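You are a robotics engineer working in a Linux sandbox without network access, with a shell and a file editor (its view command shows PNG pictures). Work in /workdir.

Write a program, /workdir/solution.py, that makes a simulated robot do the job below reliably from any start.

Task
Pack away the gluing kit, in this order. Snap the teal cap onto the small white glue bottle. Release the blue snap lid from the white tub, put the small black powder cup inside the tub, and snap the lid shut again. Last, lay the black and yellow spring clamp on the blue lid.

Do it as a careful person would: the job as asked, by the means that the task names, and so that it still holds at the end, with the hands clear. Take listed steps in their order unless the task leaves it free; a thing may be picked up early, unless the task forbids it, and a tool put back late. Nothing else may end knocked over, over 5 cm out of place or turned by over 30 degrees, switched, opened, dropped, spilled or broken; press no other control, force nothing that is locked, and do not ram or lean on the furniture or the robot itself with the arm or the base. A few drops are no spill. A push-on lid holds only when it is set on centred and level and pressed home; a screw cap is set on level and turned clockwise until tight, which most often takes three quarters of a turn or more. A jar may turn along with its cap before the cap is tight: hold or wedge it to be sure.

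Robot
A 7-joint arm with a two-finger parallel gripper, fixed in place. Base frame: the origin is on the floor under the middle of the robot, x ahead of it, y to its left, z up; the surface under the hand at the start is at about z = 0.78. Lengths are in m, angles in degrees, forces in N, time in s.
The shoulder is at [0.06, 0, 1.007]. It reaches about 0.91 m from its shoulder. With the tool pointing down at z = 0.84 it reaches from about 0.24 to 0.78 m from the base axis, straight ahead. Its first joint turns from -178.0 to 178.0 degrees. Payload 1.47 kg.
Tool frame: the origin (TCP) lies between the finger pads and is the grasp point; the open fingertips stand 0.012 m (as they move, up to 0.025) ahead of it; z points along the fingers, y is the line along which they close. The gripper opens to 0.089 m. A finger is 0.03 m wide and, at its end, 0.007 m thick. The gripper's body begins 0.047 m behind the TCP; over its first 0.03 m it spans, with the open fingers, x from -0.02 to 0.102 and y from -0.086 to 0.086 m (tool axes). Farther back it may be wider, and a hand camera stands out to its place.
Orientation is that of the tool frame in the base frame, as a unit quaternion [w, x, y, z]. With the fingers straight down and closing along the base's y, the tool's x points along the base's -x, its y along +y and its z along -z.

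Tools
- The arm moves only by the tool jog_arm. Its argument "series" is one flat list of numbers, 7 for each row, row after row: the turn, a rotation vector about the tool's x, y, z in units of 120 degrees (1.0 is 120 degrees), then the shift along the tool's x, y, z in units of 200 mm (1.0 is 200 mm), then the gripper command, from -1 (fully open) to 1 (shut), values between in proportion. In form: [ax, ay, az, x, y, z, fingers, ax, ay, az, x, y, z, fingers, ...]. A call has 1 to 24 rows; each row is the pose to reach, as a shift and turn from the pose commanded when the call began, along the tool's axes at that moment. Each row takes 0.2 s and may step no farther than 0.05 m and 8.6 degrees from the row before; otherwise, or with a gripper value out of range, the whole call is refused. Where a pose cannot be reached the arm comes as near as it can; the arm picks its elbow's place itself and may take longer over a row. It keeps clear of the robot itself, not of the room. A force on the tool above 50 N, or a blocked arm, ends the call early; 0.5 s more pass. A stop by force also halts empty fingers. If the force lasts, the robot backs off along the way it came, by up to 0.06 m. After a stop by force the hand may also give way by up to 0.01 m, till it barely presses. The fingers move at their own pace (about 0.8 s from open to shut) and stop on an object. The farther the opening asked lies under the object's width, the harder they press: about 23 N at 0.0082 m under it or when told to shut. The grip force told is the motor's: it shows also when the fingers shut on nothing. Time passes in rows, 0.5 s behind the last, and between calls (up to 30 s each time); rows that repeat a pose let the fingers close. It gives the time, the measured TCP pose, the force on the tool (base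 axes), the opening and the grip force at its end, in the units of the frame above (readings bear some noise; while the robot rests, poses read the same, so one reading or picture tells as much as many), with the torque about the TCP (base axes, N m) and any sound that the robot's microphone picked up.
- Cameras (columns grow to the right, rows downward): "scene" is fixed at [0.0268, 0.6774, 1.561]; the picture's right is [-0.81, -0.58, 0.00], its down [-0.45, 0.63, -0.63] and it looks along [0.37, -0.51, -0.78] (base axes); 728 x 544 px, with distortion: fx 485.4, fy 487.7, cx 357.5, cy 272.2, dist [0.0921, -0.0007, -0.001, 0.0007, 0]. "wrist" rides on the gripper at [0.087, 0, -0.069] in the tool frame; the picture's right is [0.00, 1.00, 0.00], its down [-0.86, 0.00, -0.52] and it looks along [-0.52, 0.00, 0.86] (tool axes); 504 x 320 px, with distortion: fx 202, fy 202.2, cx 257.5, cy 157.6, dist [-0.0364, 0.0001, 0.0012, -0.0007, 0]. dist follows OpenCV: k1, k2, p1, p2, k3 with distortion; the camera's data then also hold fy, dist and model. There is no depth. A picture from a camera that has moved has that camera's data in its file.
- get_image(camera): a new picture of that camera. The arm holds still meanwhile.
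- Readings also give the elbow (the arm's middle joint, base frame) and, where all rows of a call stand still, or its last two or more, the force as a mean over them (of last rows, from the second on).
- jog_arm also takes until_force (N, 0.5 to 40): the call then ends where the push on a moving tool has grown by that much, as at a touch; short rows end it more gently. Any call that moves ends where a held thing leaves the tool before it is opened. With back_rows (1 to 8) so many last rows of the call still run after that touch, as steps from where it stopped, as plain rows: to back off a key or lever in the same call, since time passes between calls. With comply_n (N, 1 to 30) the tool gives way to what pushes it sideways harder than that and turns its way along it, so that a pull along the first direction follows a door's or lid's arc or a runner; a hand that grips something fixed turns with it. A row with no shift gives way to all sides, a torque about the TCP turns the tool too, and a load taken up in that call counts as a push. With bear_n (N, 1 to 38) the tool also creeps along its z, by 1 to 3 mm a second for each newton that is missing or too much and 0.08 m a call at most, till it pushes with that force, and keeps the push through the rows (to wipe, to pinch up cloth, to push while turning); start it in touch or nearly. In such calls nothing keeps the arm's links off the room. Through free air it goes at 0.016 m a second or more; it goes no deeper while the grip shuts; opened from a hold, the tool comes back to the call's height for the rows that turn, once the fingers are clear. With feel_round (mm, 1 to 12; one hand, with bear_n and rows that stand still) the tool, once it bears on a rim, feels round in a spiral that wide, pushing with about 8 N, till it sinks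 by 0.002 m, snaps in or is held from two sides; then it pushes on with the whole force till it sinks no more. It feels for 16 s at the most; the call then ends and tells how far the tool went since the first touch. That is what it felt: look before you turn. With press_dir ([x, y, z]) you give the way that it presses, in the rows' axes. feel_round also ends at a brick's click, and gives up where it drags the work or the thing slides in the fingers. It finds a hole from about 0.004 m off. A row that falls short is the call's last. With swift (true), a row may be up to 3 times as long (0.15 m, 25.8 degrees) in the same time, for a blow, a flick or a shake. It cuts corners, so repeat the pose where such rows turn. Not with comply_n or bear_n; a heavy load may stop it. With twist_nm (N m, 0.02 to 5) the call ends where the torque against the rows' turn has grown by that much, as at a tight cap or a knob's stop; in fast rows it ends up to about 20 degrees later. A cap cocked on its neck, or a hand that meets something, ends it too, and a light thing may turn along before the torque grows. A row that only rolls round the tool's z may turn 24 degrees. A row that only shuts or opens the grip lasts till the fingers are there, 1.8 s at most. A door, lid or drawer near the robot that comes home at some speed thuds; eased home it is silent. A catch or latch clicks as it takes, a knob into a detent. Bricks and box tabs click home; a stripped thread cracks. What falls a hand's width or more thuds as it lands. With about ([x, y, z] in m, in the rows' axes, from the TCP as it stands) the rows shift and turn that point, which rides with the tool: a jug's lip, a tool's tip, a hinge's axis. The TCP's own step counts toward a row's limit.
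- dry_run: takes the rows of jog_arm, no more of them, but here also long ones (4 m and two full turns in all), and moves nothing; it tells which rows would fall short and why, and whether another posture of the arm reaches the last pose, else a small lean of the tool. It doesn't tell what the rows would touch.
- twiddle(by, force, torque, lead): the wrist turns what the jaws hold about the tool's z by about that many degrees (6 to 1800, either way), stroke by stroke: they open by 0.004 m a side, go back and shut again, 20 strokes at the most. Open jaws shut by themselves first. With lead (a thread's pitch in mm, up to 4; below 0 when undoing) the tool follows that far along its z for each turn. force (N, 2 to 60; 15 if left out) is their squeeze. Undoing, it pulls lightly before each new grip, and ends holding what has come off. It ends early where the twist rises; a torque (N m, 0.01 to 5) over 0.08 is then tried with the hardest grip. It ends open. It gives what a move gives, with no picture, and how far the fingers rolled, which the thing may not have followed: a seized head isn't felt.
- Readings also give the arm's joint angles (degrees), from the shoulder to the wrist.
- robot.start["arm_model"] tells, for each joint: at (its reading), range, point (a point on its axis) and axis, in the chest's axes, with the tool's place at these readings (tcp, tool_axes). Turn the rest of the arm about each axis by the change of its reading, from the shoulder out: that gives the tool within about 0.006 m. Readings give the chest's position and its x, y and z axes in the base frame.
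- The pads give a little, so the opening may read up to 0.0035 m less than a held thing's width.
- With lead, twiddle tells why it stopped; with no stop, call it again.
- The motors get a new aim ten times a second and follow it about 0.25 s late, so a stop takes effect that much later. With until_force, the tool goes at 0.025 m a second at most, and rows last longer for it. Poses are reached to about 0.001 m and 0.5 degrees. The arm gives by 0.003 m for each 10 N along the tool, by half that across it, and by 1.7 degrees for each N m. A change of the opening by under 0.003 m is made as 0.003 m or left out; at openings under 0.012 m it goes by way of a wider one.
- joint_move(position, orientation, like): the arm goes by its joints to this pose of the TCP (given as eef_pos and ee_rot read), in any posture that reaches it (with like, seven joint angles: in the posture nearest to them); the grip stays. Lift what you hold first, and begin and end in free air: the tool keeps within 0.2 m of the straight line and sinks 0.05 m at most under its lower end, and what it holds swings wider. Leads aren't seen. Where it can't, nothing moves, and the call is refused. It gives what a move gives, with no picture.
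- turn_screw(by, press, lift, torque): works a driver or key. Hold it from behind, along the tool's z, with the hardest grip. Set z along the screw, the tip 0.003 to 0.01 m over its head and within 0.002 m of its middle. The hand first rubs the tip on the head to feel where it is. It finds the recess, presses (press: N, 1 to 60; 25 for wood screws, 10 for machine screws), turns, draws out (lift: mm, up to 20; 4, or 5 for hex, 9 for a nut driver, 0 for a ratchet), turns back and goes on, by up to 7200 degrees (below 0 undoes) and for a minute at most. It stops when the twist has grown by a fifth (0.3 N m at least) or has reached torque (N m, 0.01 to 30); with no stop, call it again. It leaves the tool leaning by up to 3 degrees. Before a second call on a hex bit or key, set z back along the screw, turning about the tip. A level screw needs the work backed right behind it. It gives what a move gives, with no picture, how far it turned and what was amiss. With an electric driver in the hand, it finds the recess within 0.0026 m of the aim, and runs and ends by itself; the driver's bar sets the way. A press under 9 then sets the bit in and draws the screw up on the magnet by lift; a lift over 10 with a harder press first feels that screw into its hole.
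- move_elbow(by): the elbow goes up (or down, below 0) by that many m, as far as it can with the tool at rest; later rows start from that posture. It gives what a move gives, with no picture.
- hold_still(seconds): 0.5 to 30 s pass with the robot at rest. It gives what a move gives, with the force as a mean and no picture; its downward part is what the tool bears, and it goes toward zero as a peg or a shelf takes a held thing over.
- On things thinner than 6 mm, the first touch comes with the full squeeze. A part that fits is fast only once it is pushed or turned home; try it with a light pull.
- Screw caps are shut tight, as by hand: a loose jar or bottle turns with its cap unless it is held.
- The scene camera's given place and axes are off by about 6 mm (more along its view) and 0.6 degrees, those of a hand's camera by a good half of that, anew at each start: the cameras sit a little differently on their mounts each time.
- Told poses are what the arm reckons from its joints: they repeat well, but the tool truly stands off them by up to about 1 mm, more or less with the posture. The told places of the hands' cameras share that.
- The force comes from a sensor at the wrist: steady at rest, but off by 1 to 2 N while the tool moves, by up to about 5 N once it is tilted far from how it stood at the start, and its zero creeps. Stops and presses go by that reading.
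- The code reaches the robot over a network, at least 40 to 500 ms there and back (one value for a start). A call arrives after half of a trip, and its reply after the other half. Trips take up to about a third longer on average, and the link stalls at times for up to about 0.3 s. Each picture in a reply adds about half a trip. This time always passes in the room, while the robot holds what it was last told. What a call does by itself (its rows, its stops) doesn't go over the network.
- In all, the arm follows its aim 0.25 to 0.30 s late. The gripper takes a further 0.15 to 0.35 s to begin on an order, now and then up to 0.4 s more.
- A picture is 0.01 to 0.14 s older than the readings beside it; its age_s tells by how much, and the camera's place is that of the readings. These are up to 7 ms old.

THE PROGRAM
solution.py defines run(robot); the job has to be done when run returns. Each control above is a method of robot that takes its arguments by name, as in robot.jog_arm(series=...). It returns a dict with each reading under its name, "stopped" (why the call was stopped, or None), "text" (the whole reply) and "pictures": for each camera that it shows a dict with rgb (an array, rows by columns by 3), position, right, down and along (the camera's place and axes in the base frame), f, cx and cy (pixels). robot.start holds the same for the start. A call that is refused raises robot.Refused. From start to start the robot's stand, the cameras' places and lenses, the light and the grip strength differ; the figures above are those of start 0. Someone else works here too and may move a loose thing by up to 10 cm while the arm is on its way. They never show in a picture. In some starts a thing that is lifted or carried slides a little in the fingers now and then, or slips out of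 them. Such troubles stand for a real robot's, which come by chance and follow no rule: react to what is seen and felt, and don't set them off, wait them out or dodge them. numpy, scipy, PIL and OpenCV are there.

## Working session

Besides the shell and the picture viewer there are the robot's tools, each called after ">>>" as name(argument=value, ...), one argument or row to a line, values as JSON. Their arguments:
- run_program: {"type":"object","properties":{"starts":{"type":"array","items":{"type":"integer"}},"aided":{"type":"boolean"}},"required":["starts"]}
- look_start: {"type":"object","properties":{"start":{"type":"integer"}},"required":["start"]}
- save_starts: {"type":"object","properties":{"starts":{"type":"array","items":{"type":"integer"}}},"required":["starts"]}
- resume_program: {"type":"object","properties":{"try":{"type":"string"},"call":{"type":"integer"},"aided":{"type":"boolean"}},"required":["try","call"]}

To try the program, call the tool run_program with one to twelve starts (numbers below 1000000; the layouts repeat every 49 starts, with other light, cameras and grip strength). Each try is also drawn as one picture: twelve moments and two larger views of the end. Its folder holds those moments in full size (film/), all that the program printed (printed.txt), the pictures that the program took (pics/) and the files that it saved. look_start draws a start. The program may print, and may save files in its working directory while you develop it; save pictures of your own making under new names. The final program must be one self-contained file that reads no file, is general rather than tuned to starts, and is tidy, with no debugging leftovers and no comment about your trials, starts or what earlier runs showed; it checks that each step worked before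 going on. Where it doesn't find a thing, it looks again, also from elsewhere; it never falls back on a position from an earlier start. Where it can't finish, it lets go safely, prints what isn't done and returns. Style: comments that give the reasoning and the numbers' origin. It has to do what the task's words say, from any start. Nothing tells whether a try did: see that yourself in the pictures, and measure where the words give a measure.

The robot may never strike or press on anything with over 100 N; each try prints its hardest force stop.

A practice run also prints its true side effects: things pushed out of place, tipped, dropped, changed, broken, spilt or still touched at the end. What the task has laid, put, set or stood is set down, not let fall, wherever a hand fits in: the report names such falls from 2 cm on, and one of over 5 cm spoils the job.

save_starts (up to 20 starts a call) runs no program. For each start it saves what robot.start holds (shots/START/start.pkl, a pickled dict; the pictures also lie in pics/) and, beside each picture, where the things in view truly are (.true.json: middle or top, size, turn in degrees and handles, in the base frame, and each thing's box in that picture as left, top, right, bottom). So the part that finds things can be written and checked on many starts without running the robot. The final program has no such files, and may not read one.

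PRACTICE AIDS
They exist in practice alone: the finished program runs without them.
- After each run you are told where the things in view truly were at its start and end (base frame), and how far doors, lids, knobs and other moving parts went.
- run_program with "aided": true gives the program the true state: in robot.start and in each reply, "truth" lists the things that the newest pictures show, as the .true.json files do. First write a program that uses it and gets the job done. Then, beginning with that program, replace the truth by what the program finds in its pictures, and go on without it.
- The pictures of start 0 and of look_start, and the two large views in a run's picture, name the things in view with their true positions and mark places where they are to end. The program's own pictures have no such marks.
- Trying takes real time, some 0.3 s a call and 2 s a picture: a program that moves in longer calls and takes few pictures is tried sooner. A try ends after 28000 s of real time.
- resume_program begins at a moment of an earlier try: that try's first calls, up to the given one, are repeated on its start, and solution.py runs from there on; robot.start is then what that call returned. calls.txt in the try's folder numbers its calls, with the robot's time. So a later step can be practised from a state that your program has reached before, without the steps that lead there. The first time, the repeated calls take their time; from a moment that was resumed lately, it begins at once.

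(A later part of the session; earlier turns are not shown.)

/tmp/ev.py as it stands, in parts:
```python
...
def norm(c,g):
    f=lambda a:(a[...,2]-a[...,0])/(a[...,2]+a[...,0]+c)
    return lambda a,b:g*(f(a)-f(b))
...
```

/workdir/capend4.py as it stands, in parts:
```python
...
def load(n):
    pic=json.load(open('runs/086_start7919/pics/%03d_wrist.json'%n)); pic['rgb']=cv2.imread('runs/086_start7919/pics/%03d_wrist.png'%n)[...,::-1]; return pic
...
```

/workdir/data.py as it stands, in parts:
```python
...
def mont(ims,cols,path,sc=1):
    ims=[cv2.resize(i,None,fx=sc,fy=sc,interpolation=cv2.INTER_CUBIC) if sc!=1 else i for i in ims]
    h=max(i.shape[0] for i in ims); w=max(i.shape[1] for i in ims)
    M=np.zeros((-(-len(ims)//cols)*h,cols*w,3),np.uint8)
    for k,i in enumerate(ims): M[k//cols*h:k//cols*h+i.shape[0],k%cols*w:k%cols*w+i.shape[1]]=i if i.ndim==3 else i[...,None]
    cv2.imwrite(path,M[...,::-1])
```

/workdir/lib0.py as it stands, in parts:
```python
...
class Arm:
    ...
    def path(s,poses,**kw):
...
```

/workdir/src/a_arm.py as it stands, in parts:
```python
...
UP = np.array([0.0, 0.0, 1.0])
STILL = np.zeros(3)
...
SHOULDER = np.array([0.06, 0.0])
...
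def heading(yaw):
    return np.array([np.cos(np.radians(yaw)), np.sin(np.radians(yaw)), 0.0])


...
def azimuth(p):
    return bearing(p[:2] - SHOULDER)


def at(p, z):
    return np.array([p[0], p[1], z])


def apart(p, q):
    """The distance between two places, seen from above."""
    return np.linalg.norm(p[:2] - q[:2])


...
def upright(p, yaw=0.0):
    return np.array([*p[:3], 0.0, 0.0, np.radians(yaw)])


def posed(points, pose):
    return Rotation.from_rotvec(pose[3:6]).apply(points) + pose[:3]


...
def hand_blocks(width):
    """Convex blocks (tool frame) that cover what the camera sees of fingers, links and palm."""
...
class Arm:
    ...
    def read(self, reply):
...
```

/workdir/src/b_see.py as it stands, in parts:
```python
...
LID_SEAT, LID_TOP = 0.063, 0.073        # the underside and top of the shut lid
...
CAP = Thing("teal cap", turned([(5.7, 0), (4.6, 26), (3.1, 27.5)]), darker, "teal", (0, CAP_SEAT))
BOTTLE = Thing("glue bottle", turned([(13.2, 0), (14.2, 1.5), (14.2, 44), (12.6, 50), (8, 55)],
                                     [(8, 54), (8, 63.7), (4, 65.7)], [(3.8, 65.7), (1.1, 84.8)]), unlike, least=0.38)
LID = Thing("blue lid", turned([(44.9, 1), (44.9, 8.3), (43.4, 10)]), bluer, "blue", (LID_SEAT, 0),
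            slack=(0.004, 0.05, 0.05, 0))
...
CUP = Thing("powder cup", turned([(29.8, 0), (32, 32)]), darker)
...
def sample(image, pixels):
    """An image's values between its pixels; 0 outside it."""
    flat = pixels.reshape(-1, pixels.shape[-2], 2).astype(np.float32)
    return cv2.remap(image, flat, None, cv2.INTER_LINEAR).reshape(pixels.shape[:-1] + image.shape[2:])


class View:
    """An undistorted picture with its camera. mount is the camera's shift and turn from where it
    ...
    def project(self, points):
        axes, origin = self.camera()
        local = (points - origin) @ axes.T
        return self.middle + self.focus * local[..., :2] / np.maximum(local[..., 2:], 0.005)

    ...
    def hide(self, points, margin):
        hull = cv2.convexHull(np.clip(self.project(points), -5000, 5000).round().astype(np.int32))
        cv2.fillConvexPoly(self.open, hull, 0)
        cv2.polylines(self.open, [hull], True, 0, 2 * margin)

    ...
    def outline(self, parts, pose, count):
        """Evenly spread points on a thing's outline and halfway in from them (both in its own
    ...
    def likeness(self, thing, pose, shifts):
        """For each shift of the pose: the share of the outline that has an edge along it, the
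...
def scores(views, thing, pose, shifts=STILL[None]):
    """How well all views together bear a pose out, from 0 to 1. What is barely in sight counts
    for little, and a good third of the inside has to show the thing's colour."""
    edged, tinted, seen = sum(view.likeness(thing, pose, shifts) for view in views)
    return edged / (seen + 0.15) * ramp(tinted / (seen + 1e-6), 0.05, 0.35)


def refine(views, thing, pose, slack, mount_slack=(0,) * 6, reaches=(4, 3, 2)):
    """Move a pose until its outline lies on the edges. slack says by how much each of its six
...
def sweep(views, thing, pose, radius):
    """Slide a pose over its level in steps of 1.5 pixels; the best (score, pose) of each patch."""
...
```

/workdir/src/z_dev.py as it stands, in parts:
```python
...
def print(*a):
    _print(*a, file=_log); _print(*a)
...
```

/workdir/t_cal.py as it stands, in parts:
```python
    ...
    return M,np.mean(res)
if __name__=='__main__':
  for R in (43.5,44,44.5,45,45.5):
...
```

```bash
cd /workdir && cat dev.py | head -60; cat > off.py <<'E'
"""Offline replay of the survey of whole tries (from their pics/ folders)."""
import glob, json, cv2, numpy as np, pickle, os, importlib.util, sys
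src = ''.join(open('/workdir/src/'+f).read() for f in ('a_arm.py','b_see.py','c_job.py'))
exec(compile(src,'sol','exec'), globals())
cv2.setNumThreads(1)
TUBS=np.array([(0.403,0.262),(0.4384,0.2263),(0.474,0.262),(0.438,0.156),(0.403,0.191)])
OFF={'glue bottle':(0.2404,-0.1273),'teal cap':(0.1697,-0.198),'powder cup':(0.106,0.106),'blue lid':(0,0),'white tub':(0,0),'spring clamp':(-0.153,0.269)}
RUNS=sorted(r for n in ('058','061','062','065','066','072','085','086','098','099','1??') for r in glob.glob('/workdir/runs/%s_start*'%n))
def tool(c):
    a=np.array(c['along']); d=np.array(c['down']); y=np.array(c['right'])
    s,co=np.sin(np.radians(31)),np.cos(np.radians(31))
    z=co*a-s*d; x=-s*a-co*d
    return np.array(c['position'])-0.087*x+0.069*z, np.stack([x,y,z],1)
def pics(run):
    return [(f,json.load(open(f[:-3]+'json'))) for f in sorted(glob.glob(run+'/pics/*_wrist.png'))][1:]
def mk(f,c,mount,width=0.0,margin=2):
    c=dict(c); c['rgb']=cv2.imread(f)[...,::-1].copy(); v=View(c,mount); p,R=tool(c)
    for b in hand_blocks(width): v.hide(p+b@R.T,margin)
    v.f=f; v.p=p; v.R=R
    return v
def prep(run):
    """mount, lid pose, table"""
    fn='/tmp/prep/'+run.split('/')[-1]+'.pkl'; os.makedirs('/tmp/prep',exist_ok=True)
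    if os.path.exists(fn): return pickle.load(open(fn,'rb'))
    P=pics(run); mount=np.zeros(6)
    T=[tool(c) for f,c in P]
    k=next(i for i in range(7,30) if abs(T[i][0][2]-0.911)<0.003 and abs(T[i+1][0][2]-0.961)<0.003 and abs(T[i+2][0][2]-0.911)<0.003)
    s=max(i for i in range(k) if abs(T[i][0][2]-1.08)<0.004)-6
    mid=np.mean([T[k+i][0][:2] for i in range(4)],0); tub=TUBS[np.argmin(np.linalg.norm(TUBS-T[k-1][0][:2],axis=1))]
    table=np.mean([T[k][0][2]-.13,T[k+1][0][2]-.18,T[k+2][0][2]-.13,T[k+3][0][2]-.18])
    views=[mk(*P[i],mount,margin=12) for i in range(s,s+7)]; close=[mk(*P[i],mount,margin=12) for i in range(k,k+4)]
    lid=upright(at(T[k-1][0],table+LID_SEAT))
    slack = (0.01, 0.01, 0, 0, 0, 0), (0.004, 0.004, 0.004, 0.006, 0.006, 0.006)
    lid = refine(close, LID, lid, *slack, reaches=(16, 8, 4)); lid = refine(close + views, LID, lid, *slack)
    r=dict(mount=mount,lid=lid,table=table,s=s,k=k,tub=tub); pickle.dump(r,open(fn,'wb')); return r
def survey(run):
    r=prep(run); P=pics(run)
    return r,[mk(*P[i],r['mount'],margin=12) for i in range(r['s'],r['s']+7)]
def true(r,thing): return upright(at(r['tub']+OFF[thing.name],r['table']))
E
cat > t30.py <<'E'
from off import *
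from multiprocessing import Pool
def work(run):
    try: r,views=survey(run)
    except Exception as e: return run,repr(e)
    near=at(SHOULDER,r['table'])+heading(azimuth(r['lid']))*0.47
    out={}
    for thing in (BOTTLE,CUP,CAP):
        t=true(r,thing)
        g=sorted([x for level in thing.levels for x in sweep(views[::2],thing,upright(near+UP*level),0.5)],key=lambda x:-x[0])
        rank=next((i for i,x in enumerate(g) if np.linalg.norm(x[1][:3]-t[:3])<0.012),-1)
        ts=scores(views,thing,refine(views,thing,t,thing.slack))[0]
        fs=[(scores(views,thing,p)[0],p) for p in [refine(views,thing,x[1],thing.slack) for x in g[:12] if apart(x[1],t)>0.03]]
        f=max(fs,key=lambda x:x[0],default=(0,t))
        out[thing.name]=(rank,ts,f[0],f[1][:2]-r['tub'])
    return run,out
if __name__=='__main__':
    res=[]
    for run,o in Pool(2).imap(work,RUNS[::-1]):
        res.append((run,o))
        print(run.split('/')[-1],o if isinstance(o,str) else ' | '.join('%s r%d t%.2f f%.2f %s'%(k[-4:],*v[:3],np.round(v[3],2)) for k,v in o.items()),flush=True)
    pickle.dump(res,open('/tmp/t30.pkl','wb'))
E
OMP_NUM_THREADS=1 timeout 570 python t30.py
```

```text
from data import *
import data as D
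exec(open('/workdir/src/a_arm.py').read()); exec(open('/workdir/src/b_see.py').read())
K=dict(cap=CAP,lid=LID,tub=TUB,cup=CUP,bottle=BOTTLE,clamp=CLAMP)
NM=dict(cap=(D.CAP,.014),bottle=(D.BOT,.043),cup=(D.CUP,.016),tub=(D.TUB,.035),lid=(D.LID,.005),clamp=(D.CLA,.012))
def T(v,n): return np.array(v['T'][n]['centre'])
def draw(view,parts,pose,s=4,pad=12,extra=None):
    pts,_,nor=view.outline(parts,pose,90); px=view.project(posed(pts,pose))
    lo=np.clip(px.min(0)-pad,0,[500,316]).astype(int); hi=np.clip(px.max(0)+pad,4,[504,320]).astype(int)
    im=np.clip(view.rgb,0,255).astype(np.uint8)[lo[1]:hi[1],lo[0]:hi[0]]
    if s<0: s=-s/max(im.shape[:2])
    im=cv2.resize(im,None,fx=s,fy=s,interpolation=cv2.INTER_CUBIC)
    for q in px: cv2.circle(im,tuple(((q-lo+.5)*s).astype(int)),1,(255,0,0),-1)
    if extra: cv2.putText(im,extra,(2,12),0,.4,(255,255,0),1)
    return im
def mk(v,mount=None,margin=2):
    w=View(v['pic'],np.array(v['mount']) if mount is None else mount)
    for b in hand_blocks(v['width']): w.hide(v['p']+b@v['R'].T,margin)
    return w
def truepose(v,k):
    n,h=NM[k]
    if k=='clamp': y=v['T'][n]['yaw']; return upright(T(v,n)-heading(y+90)*.022-UP*h,y)
    return upright(T(v,n)-UP*h)
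099_start918273 ttle r0 t0.57 f0.43 [0.43 0.07] |  cup r0 t0.84 f0.38 [0.44 0.08] |  cap r0 t0.75 f0.19 [-0.14  0.37]
099_start742617 ttle r0 t0.53 f0.54 [0.51 0.04] |  cup r0 t0.80 f0.43 [ 0.01 -0.  ] |  cap r0 t0.76 f0.22 [-0.14  0.37]
099_start611953 ttle r0 t0.56 f0.40 [0.43 0.07] |  cup r0 t0.84 f0.46 [0.44 0.08] |  cap r0 t0.80 f0.06 [ 0.13 -0.14]
099_start481516 ttle r0 t0.62 f0.40 [-0.01 -0.21] |  cup r0 t0.86 f0.43 [0.44 0.08] |  cap r0 t0.76 f0.29 [-0.14  0.37]
099_start357911 ttle r0 t0.58 f0.34 [0.41 0.09] |  cup r0 t0.85 f0.35 [0.44 0.07] |  cap r0 t0.76 f0.14 [0.03 0.29]
099_start246810 ttle r0 t0.58 f0.40 [0.44 0.07] |  cup r0 t0.84 f0.36 [0.44 0.08] |  cap r0 t0.75 f0.10 [-0.14  0.37]
099_start145 ttle r0 t0.56 f0.42 [0.43 0.07] |  cup r0 t0.85 f0.42 [-0.1  -0.01] |  cap r0 t0.65 f0.09 [-0.04 -0.02]
099_start144 ttle r0 t0.57 f0.37 [-0.17  0.31] |  cup r0 t0.85 f0.42 [0.44 0.08] |  cap r0 t0.74 f0.10 [0.02 0.29]
099_start143 ttle r0 t0.56 f0.43 [0.43 0.07] |  cup r0 t0.85 f0.39 [0.44 0.08] |  cap r0 t0.77 f0.13 [-0.04 -0.02]
099_start142 ttle r0 t0.54 f0.43 [0.43 0.07] |  cup r0 t0.83 f0.44 [0.44 0.09] |  cap r0 t0.75 f0.32 [-0.14  0.37]
099_start141 ttle r0 t0.56 f0.43 [-0.02 -0.19] |  cup r0 t0.84 f0.42 [0.44 0.08] |  cap r0 t0.72 f0.05 [0.03 0.03]
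099_start140 ttle r0 t0.57 f0.38 [0.43 0.07] |  cup r0 t0.85 f0.38 [0.44 0.08] |  cap r0 t0.76 f0.06 [-0.04 -0.01]
098_start139 ttle r0 t0.64 f0.40 [-0.08 -0.  ] |  cup r0 t0.82 f0.43 [0.44 0.08] |  cap r0 t0.74 f0.12 [-0.14  0.37]
098_start138 ttle r0 t0.56 f0.45 [0.43 0.07] |  cup r0 t0.85 f0.39 [0.44 0.08] |  cap r0 t0.78 f0.11 [0.04 0.02]
098_start137 ttle r0 t0.62 f0.41 [0.43 0.07] |  cup r0 t0.85 f0.36 [0.44 0.08] |  cap r0 t0.77 f0.14 [-0.14  0.37]
098_start136 ttle r0 t0.51 f0.34 [-0.12  0.21] |  cup r0 t0.82 f0.41 [0.44 0.08] |  cap r0 t0.73 f0.10 [-0.14  0.37]
098_start135 ttle r0 t0.54 f0.37 [0.43 0.07] |  cup r0 t0.84 f0.34 [-0.13  0.22] |  cap r0 t0.78 f0.11 [-0.14  0.37]
098_start134 ttle r0 t0.51 f0.38 [0.43 0.07] |  cup r0 t0.81 f0.38 [-0.08 -0.03] |  cap r0 t0.74 f0.11 [-0.14  0.37]
098_start133 ttle r0 t0.55 f0.35 [-0.23  0.26] |  cup r0 t0.83 f0.43 [0.44 0.08] |  cap r0 t0.71 f0.27 [0.02 0.29]
098_start132 ttle r0 t0.52 f0.40 [0.44 0.07] |  cup r0 t0.83 f0.42 [0.44 0.08] |  cap r0 t0.75 f0.32 [-0.14  0.37]
098_start131 ttle r0 t0.54 f0.36 [0.43 0.07] |  cup r0 t0.85 f0.36 [0.44 0.08] |  cap r0 t0.79 f0.09 [0.03 0.02]
098_start130 ttle r0 t0.57 f0.38 [-0.2   0.42] |  cup r0 t0.81 f0.39 [0.44 0.08] |  cap r0 t0.71 f0.35 [-0.14  0.37]
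098_start129 ttle r0 t0.64 f0.45 [-0.03 -0.19] |  cup r0 t0.83 f0.45 [0.44 0.08] |  cap r0 t0.72 f0.06 [-0.04 -0.02]
098_start128 ttle r0 t0.60 f0.42 [0.43 0.07] |  cup r0 t0.85 f0.42 [0.44 0.08] |  cap r0 t0.76 f0.10 [-0.09  0.42]
086_start866025 ttle r0 t0.55 f0.40 [0.43 0.07] |  cup r0 t0.83 f0.45 [0.43 0.09] |  cap r0 t0.71 f0.39 [-0.09  0.43]
086_start7919 ttle r0 t0.54 f0.43 [-0.09 -0.  ] |  cup r0 t0.86 f0.40 [-0.11 -0.  ] |  cap r0 t0.79 f0.14 [-0.03 -0.02]
086_start693147 ttle r0 t0.53 f0.44 [0.43 0.07] |  cup r0 t0.84 f0.51 [0.44 0.08] |  cap r0 t0.75 f0.02 [ 0.13 -0.14]
086_start64007 ttle r0 t0.47 f0.37 [ 0.2  -0.09] |  cup r0 t0.80 f0.41 [0.44 0.08] |  cap r0 t0.73 f0.12 [-0.1   0.43]
086_start577215 ttle r0 t0.50 f0.40 [0.43 0.07] |  cup r0 t0.80 f0.35 [0.44 0.08] |  cap r0 t0.73 f0.02 [-0.04 -0.01]
086_start466921 ttle r0 t0.57 f0.38 [0.42 0.08] |  cup r0 t0.85 f0.43 [0.43 0.07] |  cap r0 t0.78 f0.29 [-0.14  0.37]
086_start378204 ttle r0 t0.62 f0.36 [0.1  0.11] |  cup r0 t0.82 f0.40 [0.44 0.08] |  cap r0 t0.76 f0.30 [-0.14  0.37]
086_start33331 ttle r0 t0.58 f0.36 [0.51 0.04] |  cup r0 t0.84 f0.41 [0.44 0.08] |  cap r0 t0.74 f0.07 [-0.14  0.37]
086_start223607 ttle r0 t0.60 f0.36 [-0.37  0.11] |  cup r0 t0.84 f0.42 [0.44 0.08] |  cap r0 t0.78 f0.08 [0.03 0.29]
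086_start2207 ttle r0 t0.61 f0.36 [-0.13  0.21] |  cup r0 t0.85 f0.38 [0.44 0.08] |  cap r0 t0.76 f0.28 [-0.14  0.37]
086_start15013 ttle r0 t0.56 f0.39 [-0.08 -0.01] |  cup r0 t0.85 f0.44 [0.44 0.09] |  cap r0 t0.75 f0.14 [-0.11  0.41]
086_start141421 ttle r0 t0.56 f0.40 [-0.13  0.21] |  cup r0 t0.83 f0.35 [0.22 0.54] |  cap r0 t0.75 f0.11 [-0.14  0.37]
085_start127 ttle r0 t0.55 f0.41 [-0.13  0.2 ] |  cup r0 t0.87 f0.38 [0.44 0.08] |  cap r0 t0.79 f0.13 [0.03 0.03]
085_start126 ttle r0 t0.58 f0.42 [-0.   -0.21] |  cup r0 t0.85 f0.42 [0.44 0.08] |  cap r0 t0.73 f0.36 [-0.14  0.37]
085_start125 ttle r0 t0.56 f0.40 [-0.09  0.  ] |  cup r0 t0.84 f0.38 [0.44 0.08] |  cap r0 t0.77 f0.07 [0.03 0.02]
085_start124 ttle r0 t0.59 f0.44 [0.5  0.04] |  cup r0 t0.84 f0.38 [0.44 0.08] |  cap r0 t0.80 f0.12 [0.03 0.02]
085_start123 ttle r0 t0.57 f0.36 [-0.17  0.32] |  cup r0 t0.80 f0.37 [0.08 0.13] |  cap r0 t0.76 f0.28 [-0.14  0.37]
085_start122 ttle r0 t0.58 f0.47 [0.43 0.07] |  cup r0 t0.85 f0.39 [0.44 0.08] |  cap r0 t0.75 f0.15 [-0.14  0.37]
085_start121 ttle r0 t0.58 f0.40 [-0.19  0.42] |  cup r0 t0.82 f0.44 [0.44 0.08] |  cap r0 t0.73 f0.16 [0.02 0.29]
085_start120 ttle r0 t0.57 f0.39 [0.5  0.04] |  cup r0 t0.83 f0.40 [0.44 0.08] |  cap r0 t0.76 f0.02 [ 0.04 -0.  ]
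085_start119 ttle r0 t0.54 f0.37 [-0.06 -0.01] |  cup r0 t0.82 f0.43 [0.44 0.08] |  cap r0 t0.75 f0.33 [-0.2   0.43]
085_start118 ttle r0 t0.59 f0.39 [0.43 0.07] |  cup r0 t0.83 f0.53 [0.43 0.07] |  cap r0 t0.80 f0.18 [-0.14  0.37]
085_start117 ttle r0 t0.62 f0.37 [0.42 0.07] |  cup r0 t0.85 f0.42 [0.44 0.08] |  cap r0 t0.75 f0.01 [-0.04 -0.01]
085_start116 ttle r0 t0.53 f0.42 [-0.08 -0.  ] |  cup r0 t0.83 f0.43 [0.44 0.08] |  cap r0 t0.70 f0.28 [-0.14  0.37]
072_start115 ttle r0 t0.52 f0.43 [-0.13  0.21] |  cup r0 t0.84 f0.39 [0.44 0.08] |  cap r0 t0.78 f0.26 [-0.14  0.37]
072_start114 ttle r0 t0.60 f0.37 [-0.12  0.21] |  cup r0 t0.84 f0.36 [0.08 0.14] |  cap r0 t0.76 f0.04 [0.04 0.02]
072_start113 ttle r0 t0.54 f0.34 [0.42 0.08] |  cup r0 t0.83 f0.41 [0.44 0.08] |  cap r0 t0.75 f0.11 [-0.04 -0.01]
072_start112 ttle r0 t0.53 f0.46 [0.44 0.07] |  cup r0 t0.83 f0.35 [0.44 0.08] |  cap r0 t0.79 f0.02 [-0.04 -0.01]
072_start111 ttle r0 t0.56 f0.43 [0.44 0.07] |  cup r0 t0.86 f0.36 [0.44 0.08] |  cap r0 t0.74 f0.11 [0.03 0.02]
072_start110 ttle r0 t0.57 f0.43 [-0.13  0.21] |  cup r0 t0.84 f0.40 [0.44 0.08] |  cap r0 t0.77 f0.20 [-0.14  0.37]
072_start109 ttle r0 t0.60 f0.41 [-0.08  0.03] |  cup r0 t0.83 f0.47 [0.43 0.08] |  cap r0 t0.76 f0.18 [-0.03 -0.05]
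072_start108 ttle r0 t0.62 f0.41 [0.42 0.08] |  cup r0 t0.84 f0.41 [0.43 0.08] |  cap r0 t0.76 f0.25 [-0.14  0.37]
072_start107 ttle r0 t0.58 f0.41 [0.43 0.07] |  cup r0 t0.86 f0.41 [0.43 0.09] |  cap r0 t0.75 f0.06 [0.02 0.29]
072_start106 ttle r0 t0.54 f0.41 [0.43 0.07] |  cup r0 t0.83 f0.37 [0.44 0.08] |  cap r0 t0.72 f0.08 [-0.14  0.37]
072_start105 ttle r0 t0.54 f0.39 [0.5  0.04] |  cup r0 t0.83 f0.35 [0.44 0.08] |  cap r0 t0.76 f0.06 [ 0.04 -0.01]
072_start104 ttle r0 t0.59 f0.31 [-0.15  0.23] |  cup r0 t0.84 f0.36 [0.44 0.08] |  cap r0 t0.76 f0.04 [0.04 0.02]
066_start999331 ttle r0 t0.59 f0.36 [-0.13  0.2 ] |  cup r0 t0.81 f0.42 [0.08 0.12] |  cap r0 t0.73 f0.35 [-0.14  0.37]
066_start98230 ttle r0 t0.59 f0.39 [0.44 0.07] |  cup r0 t0.86 f0.38 [0.44 0.08] |  cap r0 t0.75 f0.07 [0.03 0.02]
066_start808080 ttle r0 t0.60 f0.40 [-0.08  0.02] |  cup r0 t0.85 f0.39 [0.08 0.13] |  cap r0 t0.78 f0.02 [-0.01 -0.04]
066_start654321 ttle r0 t0.56 f0.42 [-0.01 -0.2 ] |  cup r0 t0.85 f0.44 [0.44 0.08] |  cap r0 t0.77 f0.04 [ 0.13 -0.14]
066_start55555 ttle r0 t0.59 f0.41 [0.43 0.07] |  cup r0 t0.84 f0.42 [-0.1  -0.01] |  cap r0 t0.70 f0.07 [-0.04 -0.01]
066_start500021 ttle r0 t0.59 f0.39 [-0.17  0.31] |  cup r0 t0.81 f0.34 [0.08 0.13] |  cap r0 t0.74 f0.45 [-0.14  0.37]
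066_start4471 ttle r1 t0.54 f0.43 [-0.13  0.21] |  cup r0 t0.83 f0.36 [0.44 0.08] |  cap r0 t0.83 f0.16 [-0.14  0.37]
066_start314159 ttle r0 t0.52 f0.36 [0.42 0.07] |  cup r0 t0.85 f0.38 [-0.13  0.22] |  cap r0 t0.77 f0.29 [-0.08  0.43]
066_start271828 ttle r0 t0.55 f0.49 [-0.13  0.2 ] |  cup r0 t0.83 f0.43 [-0.09  0.01] |  cap r0 t0.81 f0.23 [-0.05 -0.  ]
066_start20987 ttle r0 t0.56 f0.45 [0.42 0.07] |  cup r0 t0.85 f0.40 [0.43 0.07] |  cap r0 t0.79 f0.28 [-0.14  0.37]
066_start123457 ttle r1 t0.51 f0.47 [0.5  0.04] |  cup r0 t0.81 f0.37 [0.44 0.08] |  cap r0 t0.50 f0.02 [ 0.05 -0.03]
066_start1013 ttle r0 t0.56 f0.38 [0.43 0.07] |  cup r0 t0.82 f0.36 [0.44 0.08] |  cap r0 t0.76 f0.13 [-0.14  0.37]
065_start95 ttle r0 t0.58 f0.40 [-0.2   0.42] |  cup r0 t0.84 f0.44 [0.44 0.08] |  cap r0 t0.75 f0.11 [-0.04 -0.01]
065_start94 ttle r0 t0.54 f0.44 [-0.05 -0.17] |  cup r0 t0.84 f0.38 [0.44 0.09] |  cap r0 t0.71 f0.07 [-0.04 -0.01]
065_start93 ttle r0 t0.58 f0.41 [0.43 0.07] |  cup r0 t0.83 f0.43 [0.44 0.08] |  cap r0 t0.78 f0.12 [-0.04 -0.01]
065_start92 ttle r0 t0.59 f0.37 [0.43 0.07] |  cup r0 t0.85 f0.43 [0.44 0.08] |  cap r0 t0.72 f0.09 [-0.14  0.37]
065_start91 ttle r0 t0.54 f0.46 [-0.08 -0.01] |  cup r0 t0.83 f0.42 [0.44 0.08] |  cap r0 t0.74 f0.03 [0.04 0.  ]
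065_start90 ttle r0 t0.54 f0.46 [0.43 0.07] |  cup r0 t0.83 f0.38 [0.44 0.08] |  cap r0 t0.74 f0.03 [-0.01 -0.04]
065_start89 ttle r0 t0.59 f0.43 [0.44 0.07] |  cup r0 t0.85 f0.43 [0.44 0.08] |  cap r0 t0.78 f0.03 [-0.04 -0.02]
065_start88 ttle r0 t0.56 f0.38 [0.44 0.07] |  cup r0 t0.85 f0.41 [0.43 0.08] |  cap r0 t0.79 f0.05 [ 0.13 -0.14]
065_start87 ttle r0 t0.53 f0.38 [0.43 0.07] |  cup r0 t0.84 f0.36 [0.44 0.08] |  cap r0 t0.72 f0.09 [0.04 0.02]
065_start86 ttle r0 t0.53 f0.38 [-0.08 -0.  ] |  cup r0 t0.79 f0.41 [-0.1  -0.01] |  cap r0 t0.74 f0.13 [-0.04 -0.01]
065_start85 ttle r0 t0.56 f0.39 [0.43 0.07] |  cup r0 t0.85 f0.43 [0.44 0.08] |  cap r0 t0.80 f0.14 [-0.14  0.37]
065_start84 ttle r0 t0.60 f0.44 [0.43 0.07] |  cup r0 t0.82 f0.44 [-0.1  -0.01] |  cap r0 t0.75 f0.21 [-0.09  0.42]
062_start83 ttle r0 t0.50 f0.38 [0.43 0.07] |  cup r0 t0.82 f0.37 [0.44 0.08] |  cap r0 t0.74 f0.24 [-0.14  0.37]
062_start82 ttle r0 t0.56 f0.40 [-0.19  0.41] |  cup r0 t0.80 f0.39 [-0.09 -0.02] |  cap r0 t0.72 f0.20 [-0.14  0.37]
062_start81 ttle r0 t0.61 f0.33 [-0.13  0.21] |  cup r0 t0.85 f0.37 [0.44 0.08] |  cap r0 t0.79 f0.06 [ 0.14 -0.13]
062_start80 ttle r0 t0.60 f0.38 [0.43 0.07] |  cup r0 t0.85 f0.36 [0.44 0.08] |  cap r0 t0.76 f0.06 [-0.04 -0.01]
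062_start79 ttle r0 t0.60 f0.46 [-0.09 -0.  ] |  cup r0 t0.85 f0.45 [-0.09 -0.01] |  cap r0 t0.77 f0.32 [-0.14  0.37]
062_start78 ttle r0 t0.58 f0.39 [-0.13  0.21] |  cup r0 t0.85 f0.39 [0.44 0.08] |  cap r0 t0.76 f0.36 [-0.14  0.37]
062_start77 ttle r0 t0.57 f0.43 [0.43 0.07] |  cup r0 t0.84 f0.45 [0.44 0.08] |  cap r0 t0.75 f0.26 [-0.14  0.37]
062_start76 ttle r0 t0.57 f0.42 [0.43 0.07] |  cup r0 t0.83 f0.36 [0.44 0.08] |  cap r0 t0.70 f0.21 [0.03 0.29]
062_start75 ttle r0 t0.57 f0.39 [0.53 0.1 ] |  cup r0 t0.81 f0.43 [0.55 0.11] |  cap r0 t0.76 f0.27 [-0.14  0.37]
062_start74 ttle r0 t0.60 f0.40 [-0.13  0.21] |  cup r0 t0.83 f0.41 [0.44 0.08] |  cap r0 t0.77 f0.08 [0.03 0.01]
062_start73 ttle r0 t0.57 f0.43 [0.43 0.07] |  cup r0 t0.84 f0.46 [0.44 0.08] |  cap r0 t0.73 f0.21 [0.04 0.3 ]
062_start72 ttle r0 t0.47 f0.39 [0.5  0.04] |  cup r0 t0.79 f0.43 [0.44 0.08] |  cap r0 t0.62 f0.04 [-0.03 -0.02]
061_start57 ttle r0 t0.59 f0.39 [0.43 0.07] |  cup r0 t0.85 f0.41 [0.44 0.08] |  cap r0 t0.76 f0.25 [-0.04 -0.02]
061_start56 ttle r0 t0.59 f0.36 [-0.11  0.07] |  cup r0 t0.83 f0.40 [-0.11  0.03] |  cap r0 t0.78 f0.10 [0.03 0.02]
061_start55 ttle r0 t0.59 f0.35 [0.51 0.04] |  cup r0 t0.83 f0.42 [0.43 0.09] |  cap r0 t0.73 f0.10 [-0.12  0.54]
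061_start54 ttle r0 t0.58 f0.39 [-0.08 -0.13] |  cup r0 t0.85 f0.44 [0.44 0.08] |  cap r0 t0.77 f0.27 [-0.07 -0.18]
061_start53 ttle r0 t0.60 f0.43 [0.43 0.07] |  cup r0 t0.85 f0.36 [-0.09 -0.01] |  cap r0 t0.75 f0.18 [-0.14  0.37]
061_start52 ttle r0 t0.55 f0.37 [-0.12  0.21] |  cup r0 t0.84 f0.41 [0.52 0.04] |  cap r0 t0.74 f0.03 [-0.01 -0.05]
061_start51 ttle r1 t0.54 f0.38 [-0.13  0.21] |  cup r0 t0.82 f0.36 [0.44 0.08] |  cap r0 t0.76 f0.17 [-0.14  0.37]
061_start50 ttle r0 t0.60 f0.39 [-0.2   0.42] |  cup r0 t0.84 f0.54 [0.55 0.1 ] |  cap r0 t0.75 f0.06 [ 0.04 -0.01]
061_start48 ttle r0 t0.49 f0.36 [0.43 0.07] |  cup r0 t0.82 f0.41 [0.44 0.08] |  cap r0 t0.74 f0.03 [-0.01 -0.05]
061_start47 ttle r0 t0.60 f0.34 [-0.2   0.42] |  cup r0 t0.83 f0.39 [0.44 0.08] |  cap r0 t0.77 f0.02 [ 0.13 -0.14]
061_start45 ttle r0 t0.59 f0.36 [-0.16  0.06] |  cup r0 t0.85 f0.36 [0.43 0.09] |  cap r0 t0.76 f0.07 [-0.04 -0.01]
061_start43 ttle r0 t0.52 f0.43 [0.44 0.08] |  cup r0 t0.84 f0.42 [0.44 0.08] |  cap r0 t0.76 f0.33 [-0.14  0.37]
058_start51 ttle r1 t0.53 f0.40 [-0.13  0.21] |  cup r0 t0.81 f0.36 [0.44 0.08] |  cap r0 t0.76 f0.19 [-0.14  0.37]
058_start50 ttle r0 t0.59 f0.37 [-0.17  0.31] |  cup r0 t0.84 f0.44 [0.44 0.08] |  cap r0 t0.74 f0.08 [ 0.04 -0.  ]
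058_start49 ttle r0 t0.58 f0.40 [0.42 0.07] |  cup r0 t0.83 f0.54 [0.43 0.08] |  cap r0 t0.78 f0.27 [-0.1   0.42]
058_start48 ttle r0 t0.50 f0.37 [0.43 0.07] |  cup r0 t0.82 f0.36 [0.44 0.08] |  cap r0 t0.73 f0.02 [0.04 0.01]
058_start47 ttle r0 t0.58 f0.43 [0.43 0.07] |  cup r0 t0.84 f0.41 [0.44 0.08] |  cap r0 t0.77 f0.03 [ 0.13 -0.14]
058_start46 ttle r0 t0.53 f0.40 [0.43 0.07] |  cup r0 t0.84 f0.43 [0.44 0.08] |  cap r0 t0.75 f0.03 [-0.01 -0.05]
058_start45 ttle r0 t0.58 f0.37 [-0.2   0.42] |  cup r0 t0.84 f0.41 [0.44 0.08] |  cap r0 t0.76 f0.07 [-0.04 -0.01]
058_start44 ttle r0 t0.49 f0.43 [0.44 0.08] |  cup r0 t0.82 f0.37 [0.44 0.08] |  cap r0 t0.75 f0.24 [-0.14  0.37]
058_start43 ttle r0 t0.52 f0.42 [0.44 0.08] |  cup r0 t0.84 f0.39 [0.44 0.08] |  cap r0 t0.75 f0.33 [-0.14  0.37]
058_start42 ttle r0 t0.56 f0.46 [-0.08 -0.01] |  cup r0 t0.85 f0.44 [0.44 0.08] |  cap r0 t0.76 f0.19 [-0.09  0.42]
058_start41 ttle r0 t0.61 f0.43 [0.44 0.07] |  cup r0 t0.87 f0.39 [0.44 0.08] |  cap r0 t0.78 f0.23 [-0.09  0.42]
058_start40 ttle r0 t0.58 f0.35 [-0.2   0.42] |  cup r0 t0.84 f0.40 [0.43 0.09] |  cap r0 t0.73 f0.36 [-0.14  0.37]
```

```bash
cd /workdir && cat > t31.py <<'E'
from off import *
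from multiprocessing import Pool
def feats(views,thing,pose):
    rows=[]
    for v in views:
        if np.any(np.abs(v.project(pose[:3]) - v.middle) > v.middle + 60): continue
        e,_,s=v.likeness(thing,pose,STILL[None])[:,0]
        pts,inner,nor=v.outline(thing.parts,pose,60)
        px=v.project(posed(pts,pose)); ip=v.project(posed(inner,pose))
        ok=sample(v.open,ip[None])[0]>.5
        if ok.sum()<5: continue
        rows.append(dict(e=e,s=s,inn=sample(v.rgb,ip[None])[0][ok],out=sample(v.rgb,(px+nor*6)[None])[0][ok],f=v.f,uv=v.project(pose[:3]+UP*.03)))
    return rows
def crop(v,p,h=24):
    u,w=v.project(p).round().astype(int); im=cv2.copyMakeBorder(np.clip(v.rgb,0,255).astype(np.uint8),200,200,200,200,0)
    return im[w+200-h:w+200+h,u+200-h:u+200+h]
def work(run):
    r,views=survey(run); thing=BOTTLE
    near=at(SHOULDER,r['table'])+heading(azimuth(r['lid']))*0.47
    t=true(r,thing); tp=refine(views,thing,t,thing.slack)
    g=sorted(sweep(views[::2],thing,upright(near),0.5),key=lambda x:-x[0])
    fs=[refine(views,thing,x[1],thing.slack) for x in g[:14] if apart(x[1],t)>0.03]
    # close views of the bottle
    P=pics(run); T=[tool(c) for f,c in P]
    ci=[i for i in range(r['k']+4,min(len(P),r['k']+16)) if abs(T[i][0][2]-r['table']-0.16)<0.004 and abs(apart(T[i][0],t)-0.0566)<0.012][:2]
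    close=[mk(*P[i],r['mount']) for i in ci]
    o=dict(run=run,true=feats(views,thing,tp),false=[(p,feats(views,thing,p)) for p in fs],tub=r['tub'],crops=[crop(v,tp[:3]+UP*.03) for v in views if abs(v.project(tp[:3])-v.middle).max()<330])
    if len(close)==2:
        cp=refine(close,thing,t,thing.slack)
        g=sorted(sweep(close,thing,t,0.23),key=lambda x:-x[0])
        fs=[refine(close,thing,x[1],thing.slack) for x in g[:14] if apart(x[1],t)>0.03]
        o.update(ctrue=feats(close,thing,cp),cfalse=[(p,feats(close,thing,p)) for p in fs],ccrops=[crop(v,cp[:3]+UP*.03,36) for v in close])
    return o
if __name__=='__main__':
    res=Pool(2).map(work,RUNS[::-1]); pickle.dump(res,open('/tmp/t31.pkl','wb'))
    from data import mont
    ims=[]
    for o in res[:48]:
        c=o['crops'][-5:]; ims+= [cv2.resize(x,(72,72)) for x in c]+[np.zeros((72,72,3),np.uint8)]*(5-len(c))+o.get('ccrops',[np.zeros((72,72,3),np.uint8)]*2)
    mont(ims,21,'/tmp/m1.png')
E
OMP_NUM_THREADS=1 timeout 570 python t31.py
```

```text
(no output)
```

View /tmp/m1.png

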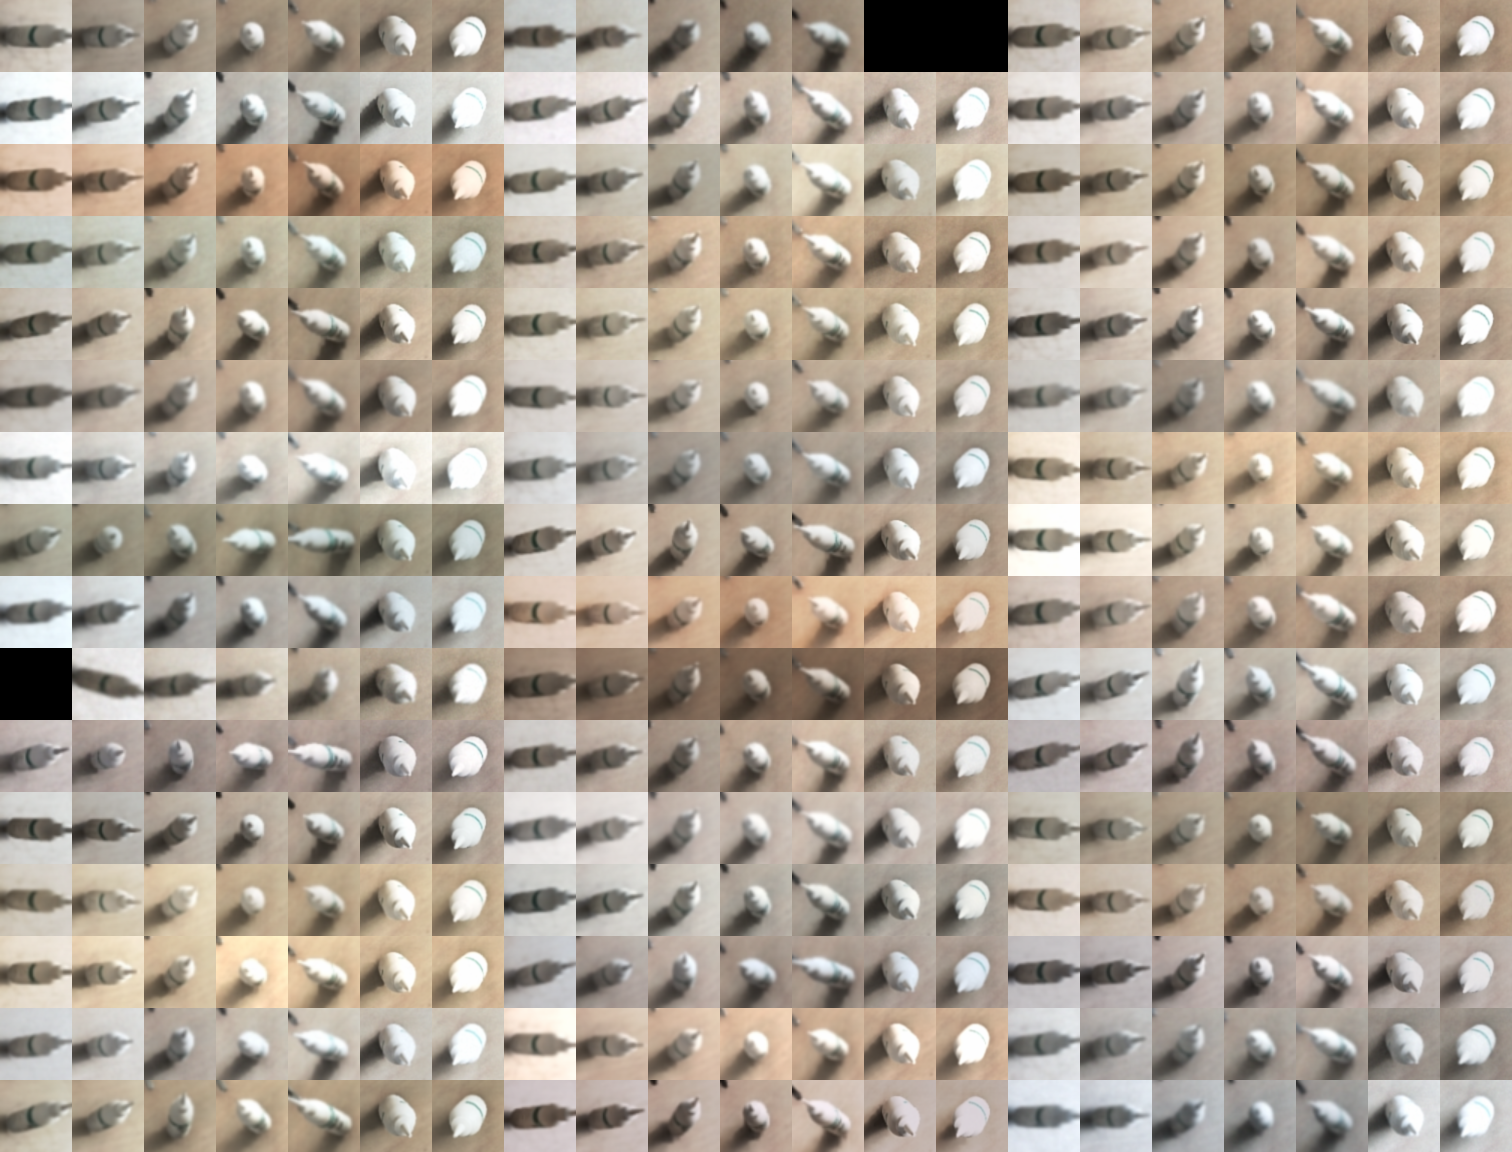

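```bash
cd /workdir && cat > t32.py <<'E'
import pickle,numpy as np
np.set_printoptions(precision=2,suppress=True,linewidth=200)
res=pickle.load(open('/tmp/t31.pkl','rb'))
def F(rows,n):
    if not rows: return np.zeros(7)
    e=sum(r['e'] for r in rows); s=sum(r['s'] for r in rows)
    rel=[np.log((np.median(r['inn'][:,2])+10)/(np.median(r['out'][:,2])+10)) for r in rows]
    sat=[np.median(np.log((r['inn'][:,0]+10)/(r['inn'][:,2]+10)))-np.median(np.log((r['out'][:,0]+10)/(r['out'][:,2]+10))) for r in rows]
    var=[np.std(np.log(r['inn'].mean(1)+10)) for r in rows]
    return np.array([e/(s+.15),e/(s+.15*n),s,np.mean(rel),np.max(rel),np.mean(sat),np.mean(var)])
print('cols: score, score_n, seen, rel mean, rel max, sat, var')
for a,b,n in (('true','false',7),('ctrue','cfalse',2)):
    T=np.array([F(o[a],n) for o in res if a in o]); print(a,len(T)); print(np.percentile(T,[0,2,10,50,90,100],axis=0))
    A=[(F(r,n),p[:2]-o['tub'],o['run'][-16:]) for o in res if b in o for p,r in o[b]]
    for k in (0,1):
        print(b,'top by',k)
        for f,p,r in sorted(A,key=lambda x:-x[0][k])[:22]: print('  ',f,p,r)
E
python t32.py
```

```text
cols: score, score_n, seen, rel mean, rel max, sat, var
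true 120
[[ 0.47  0.38  3.71 -0.68 -0.38 -0.12  0.19]
 [ 0.49  0.42  5.   -0.55 -0.06 -0.09  0.2 ]
 [ 0.52  0.45  5.   -0.45  0.04 -0.08  0.2 ]
 [ 0.57  0.49  5.34 -0.29  0.18 -0.04  0.25]
 [ 0.6   0.52  5.61 -0.16  0.33  0.01  0.29]
 [ 0.64  0.56  6.62 -0.1   0.5   0.06  0.34]]
false top by 0
   [ 0.55  0.18  0.3  -0.4  -0.4  -0.13  0.01] [-0.01 -0.21] /099_start481516
   [ 0.54  0.19  0.32 -0.33 -0.33 -0.14  0.02] [-0.01 -0.21] uns/099_start140
   [ 0.54  0.18  0.31 -0.32 -0.32 -0.13  0.01] [-0.   -0.21] uns/085_start126
   [ 0.53  0.18  0.31 -0.32 -0.32 -0.13  0.01] [-0.   -0.21] uns/085_start126
   [ 0.49  0.4   3.54 -0.33 -0.14  0.2   0.39] [-0.13  0.2 ] /066_start271828
   [ 0.48  0.24  0.78 -0.75 -0.71  0.99  0.16] [0.43 0.07] runs/065_start90
   [ 0.47  0.26  0.96 -0.86 -0.71  1.06  0.13] [0.43 0.07] uns/085_start122
   [ 0.47  0.17  0.38  0.59  0.59 -0.04  0.03] [-0.05 -0.03] runs/065_start84
   [0.46 0.23 0.75 0.04 0.42 0.36 0.01] [-0.08 -0.01] runs/058_start42
   [0.46 0.23 0.76 0.04 0.42 0.36 0.01] [-0.08 -0.01] runs/058_start42
   [ 0.46  0.17  0.39 -0.14 -0.14 -0.23  0.03] [-0.02 -0.19] uns/099_start141
   [ 0.45  0.17  0.38  0.57  0.57 -0.03  0.04] [-0.05 -0.02] runs/065_start84
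   [ 0.45  0.17  0.4  -0.19 -0.19 -0.2   0.01] [-0.01 -0.2 ] /066_start654321
   [ 0.45  0.37  3.62 -0.32 -0.16  0.21  0.37] [-0.13  0.2 ] /066_start123457
   [ 0.45  0.27  1.13 -0.71 -0.61  1.04  0.13] [0.43 0.07] uns/072_start112
   [ 0.45  0.24  0.93 -0.74 -0.64  0.92  0.09] [0.43 0.07] uns/099_start142
   [ 0.45  0.18  0.45 -0.41 -0.41 -0.14  0.03] [-0.03 -0.19] uns/098_start129
   [ 0.44  0.34  2.99 -0.33 -0.19 -0.05  0.46] [-0.13  0.21] ns/066_start4471
   [ 0.44  0.3   1.73 -0.66 -0.08  0.91  0.16] [0.43 0.07] runs/065_start84
   [ 0.44  0.21  0.69 -0.79 -0.75  1.1   0.12] [0.43 0.07] runs/058_start46
   [ 0.44  0.26  1.14 -0.7  -0.64  0.85  0.12] [0.43 0.07] uns/098_start138
   [ 0.43  0.17  0.44 -0.22 -0.22 -0.19  0.02] [-0.   -0.21] /066_start654321
false top by 1
   [ 0.49  0.4   3.54 -0.33 -0.14  0.2   0.39] [-0.13  0.2 ] /066_start271828
   [ 0.45  0.37  3.62 -0.32 -0.16  0.21  0.37] [-0.13  0.2 ] /066_start123457
   [ 0.43  0.35  3.63 -0.37 -0.18  0.14  0.42] [-0.13  0.21] uns/072_start115
   [ 0.43  0.35  3.7  -0.32 -0.13  0.14  0.42] [-0.13  0.21] uns/072_start110
   [ 0.44  0.34  2.99 -0.33 -0.19 -0.05  0.46] [-0.13  0.21] ns/066_start4471
   [ 0.38  0.34  6.52  0.71  0.87 -0.16  0.22] [0.09 0.12] runs/062_start72
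   [ 0.4   0.33  4.   -0.29 -0.16  0.16  0.33] [-0.13  0.2 ] uns/085_start127
   [ 0.42  0.33  3.   -0.6  -0.22  0.1   0.43] [-0.19  0.42] uns/085_start121
   [ 0.4   0.33  3.67 -0.36 -0.2   0.13  0.43] [-0.13  0.21] runs/058_start51
   [ 0.39  0.32  4.4  -0.27 -0.09  0.42  0.21] [-0.17  0.31] /066_start500021
   [ 0.4   0.32  3.71 -0.37 -0.23  0.11  0.44] [-0.13  0.21] runs/062_start78
   [ 0.4   0.32  3.68 -0.34 -0.16  0.12  0.43] [-0.13  0.21] /086_start141421
   [ 0.38  0.32  4.41 -0.12  0.06  0.24  0.2 ] [-0.17  0.32] uns/085_start124
   [ 0.37  0.32  5.78 -0.25  0.    0.13  0.35] [-0.12  0.21] runs/061_start52
   [ 0.36  0.32  6.47  0.9   1.06 -0.09  0.21] [0.1  0.11] /086_start378204
   [ 0.36  0.32  6.47  0.9   1.06 -0.08  0.21] [0.1  0.11] /086_start378204
   [ 0.4   0.32  3.38 -0.61 -0.34  0.08  0.39] [-0.2   0.42] runs/065_start95
   [ 0.4   0.31  3.   -0.47 -0.4   0.05  0.6 ] [-0.12  0.21] uns/072_start114
   [ 0.37  0.31  4.52 -0.13  0.12  0.31  0.19] [-0.17  0.31] runs/065_start87
   [ 0.37  0.31  4.77 -0.05  0.11  0.15  0.17] [-0.17  0.31] runs/058_start50
   [ 0.36  0.31  5.37 -0.3  -0.01  0.2   0.5 ] [-0.13  0.21] uns/098_start138
   [ 0.36  0.31  5.92 -0.26 -0.02  0.12  0.36] [-0.12  0.21] uns/072_start111
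ctrue 95
[[ 0.67  0.62  2.    0.1   0.17 -0.29  0.05]
 [ 0.68  0.64  2.    0.14  0.24 -0.27  0.07]
 [ 0.72  0.67  2.    0.22  0.34 -0.24  0.1 ]
 [ 0.77  0.72  2.    0.36  0.53 -0.19  0.12]
 [ 0.8   0.75  2.    0.48  0.68 -0.11  0.16]
 [ 0.82  0.77  2.    0.61  0.92 -0.03  0.19]]
cfalse top by 0
   [ 0.31  0.26  0.58 -0.14 -0.14  0.02  0.07] [ 0.01 -0.06] /086_start866025
   [ 0.31  0.27  0.88  0.13  0.21 -0.01  0.17] [ 0.31 -0.08] s/086_start33331
   [ 0.3   0.25  0.57 -0.13 -0.13  0.03  0.07] [ 0.01 -0.06] /086_start866025
   [ 0.3   0.26  0.91 -0.17 -0.16  0.04  0.05] [ 0.01 -0.06] runs/065_start89
   [ 0.29  0.24  0.5  -0.2  -0.2   0.03  0.06] [ 0.01 -0.06] s/066_start55555
   [ 0.29  0.24  0.53 -0.15 -0.15  0.06  0.05] [-0.   -0.06] runs/062_start80
   [ 0.29  0.23  0.5  -0.2  -0.2   0.03  0.06] [ 0.01 -0.06] s/066_start55555
   [ 0.28  0.23  0.44 -0.19 -0.19  0.02  0.05] [ 0.   -0.06] uns/072_start109
   [ 0.28  0.25  0.84  0.06  0.11 -0.01  0.06] [ 0.31 -0.08] /086_start141421
   [ 0.28  0.24  0.83  0.07  0.09 -0.01  0.15] [ 0.31 -0.08] runs/062_start74
   [ 0.28  0.24  0.83  0.07  0.09 -0.01  0.15] [ 0.31 -0.08] runs/062_start74
   [ 0.28  0.22  0.44 -0.19 -0.19  0.03  0.05] [ 0.   -0.06] uns/072_start109
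   [ 0.28  0.26  1.53 -0.11 -0.11  0.03  0.05] [ 0.01 -0.05] uns/098_start128
   [ 0.28  0.25  1.34 -0.16 -0.11  0.03  0.06] [ 0.01 -0.05] uns/072_start113
   [ 0.28  0.24  0.93 -0.17 -0.16  0.04  0.05] [ 0.01 -0.05] runs/065_start89
   [ 0.28  0.24  0.95  0.03  0.04 -0.02  0.22] [ 0.31 -0.08] uns/072_start114
   [ 0.28  0.25  1.34 -0.09 -0.08  0.04  0.05] [ 0.01 -0.05] runs/065_start94
   [ 0.28  0.24  0.76  0.04  0.05 -0.04  0.06] [ 0.31 -0.08] uns/072_start110
   [ 0.28  0.22  0.4  -0.2  -0.2   0.02  0.07] [ 0.01 -0.06] /066_start500021
   [ 0.28  0.22  0.44 -0.23 -0.23  0.04  0.06] [ 0.01 -0.06] s/086_start33331
   [ 0.28  0.23  0.63 -0.15 -0.15  0.02  0.05] [ 0.   -0.06] runs/062_start73
   [ 0.27  0.24  0.86  0.03  0.05 -0.01  0.19] [ 0.31 -0.08] uns/098_start137
cfalse top by 1
   [ 0.31  0.27  0.88  0.13  0.21 -0.01  0.17] [ 0.31 -0.08] s/086_start33331
   [ 0.3   0.26  0.91 -0.17 -0.16  0.04  0.05] [ 0.01 -0.06] runs/065_start89
   [ 0.31  0.26  0.58 -0.14 -0.14  0.02  0.07] [ 0.01 -0.06] /086_start866025
   [ 0.28  0.26  1.53 -0.11 -0.11  0.03  0.05] [ 0.01 -0.05] uns/098_start128
   [ 0.28  0.25  1.34 -0.16 -0.11  0.03  0.06] [ 0.01 -0.05] uns/072_start113
   [ 0.3   0.25  0.57 -0.13 -0.13  0.03  0.07] [ 0.01 -0.06] /086_start866025
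   [ 0.28  0.25  1.34 -0.09 -0.08  0.04  0.05] [ 0.01 -0.05] runs/065_start94
   [ 0.28  0.25  0.84  0.06  0.11 -0.01  0.06] [ 0.31 -0.08] /086_start141421
   [ 0.28  0.24  0.83  0.07  0.09 -0.01  0.15] [ 0.31 -0.08] runs/062_start74
   [ 0.28  0.24  0.83  0.07  0.09 -0.01  0.15] [ 0.31 -0.08] runs/062_start74
   [ 0.28  0.24  0.95  0.03  0.04 -0.02  0.22] [ 0.31 -0.08] uns/072_start114
   [ 0.28  0.24  0.93 -0.17 -0.16  0.04  0.05] [ 0.01 -0.05] runs/065_start89
   [ 0.27  0.24  1.04 -0.13 -0.11  0.03  0.03] [ 0.   -0.05] uns/085_start122
   [ 0.26  0.24  1.4  -0.18 -0.12  0.08  0.05] [ 0.   -0.05] uns/085_start125
   [ 0.27  0.24  1.15 -0.14 -0.12  0.02  0.06] [ 0.01 -0.05] uns/098_start133
   [ 0.29  0.24  0.5  -0.2  -0.2   0.03  0.06] [ 0.01 -0.06] s/066_start55555
   [ 0.27  0.24  0.86  0.03  0.05 -0.01  0.19] [ 0.31 -0.08] uns/098_start137
   [ 0.28  0.24  0.76  0.04  0.05 -0.04  0.06] [ 0.31 -0.08] uns/072_start110
   [ 0.26  0.24  1.27 -0.21 -0.14  0.07  0.05] [ 0.   -0.05] runs/062_start82
   [ 0.26  0.24  1.14 -0.15 -0.13  0.02  0.05] [ 0.01 -0.06] uns/085_start116
   [ 0.27  0.24  1.07 -0.15 -0.15  0.03  0.04] [ 0.   -0.05] uns/085_start122
   [ 0.29  0.24  0.53 -0.15 -0.15  0.06  0.05] [-0.   -0.06] runs/062_start80
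```

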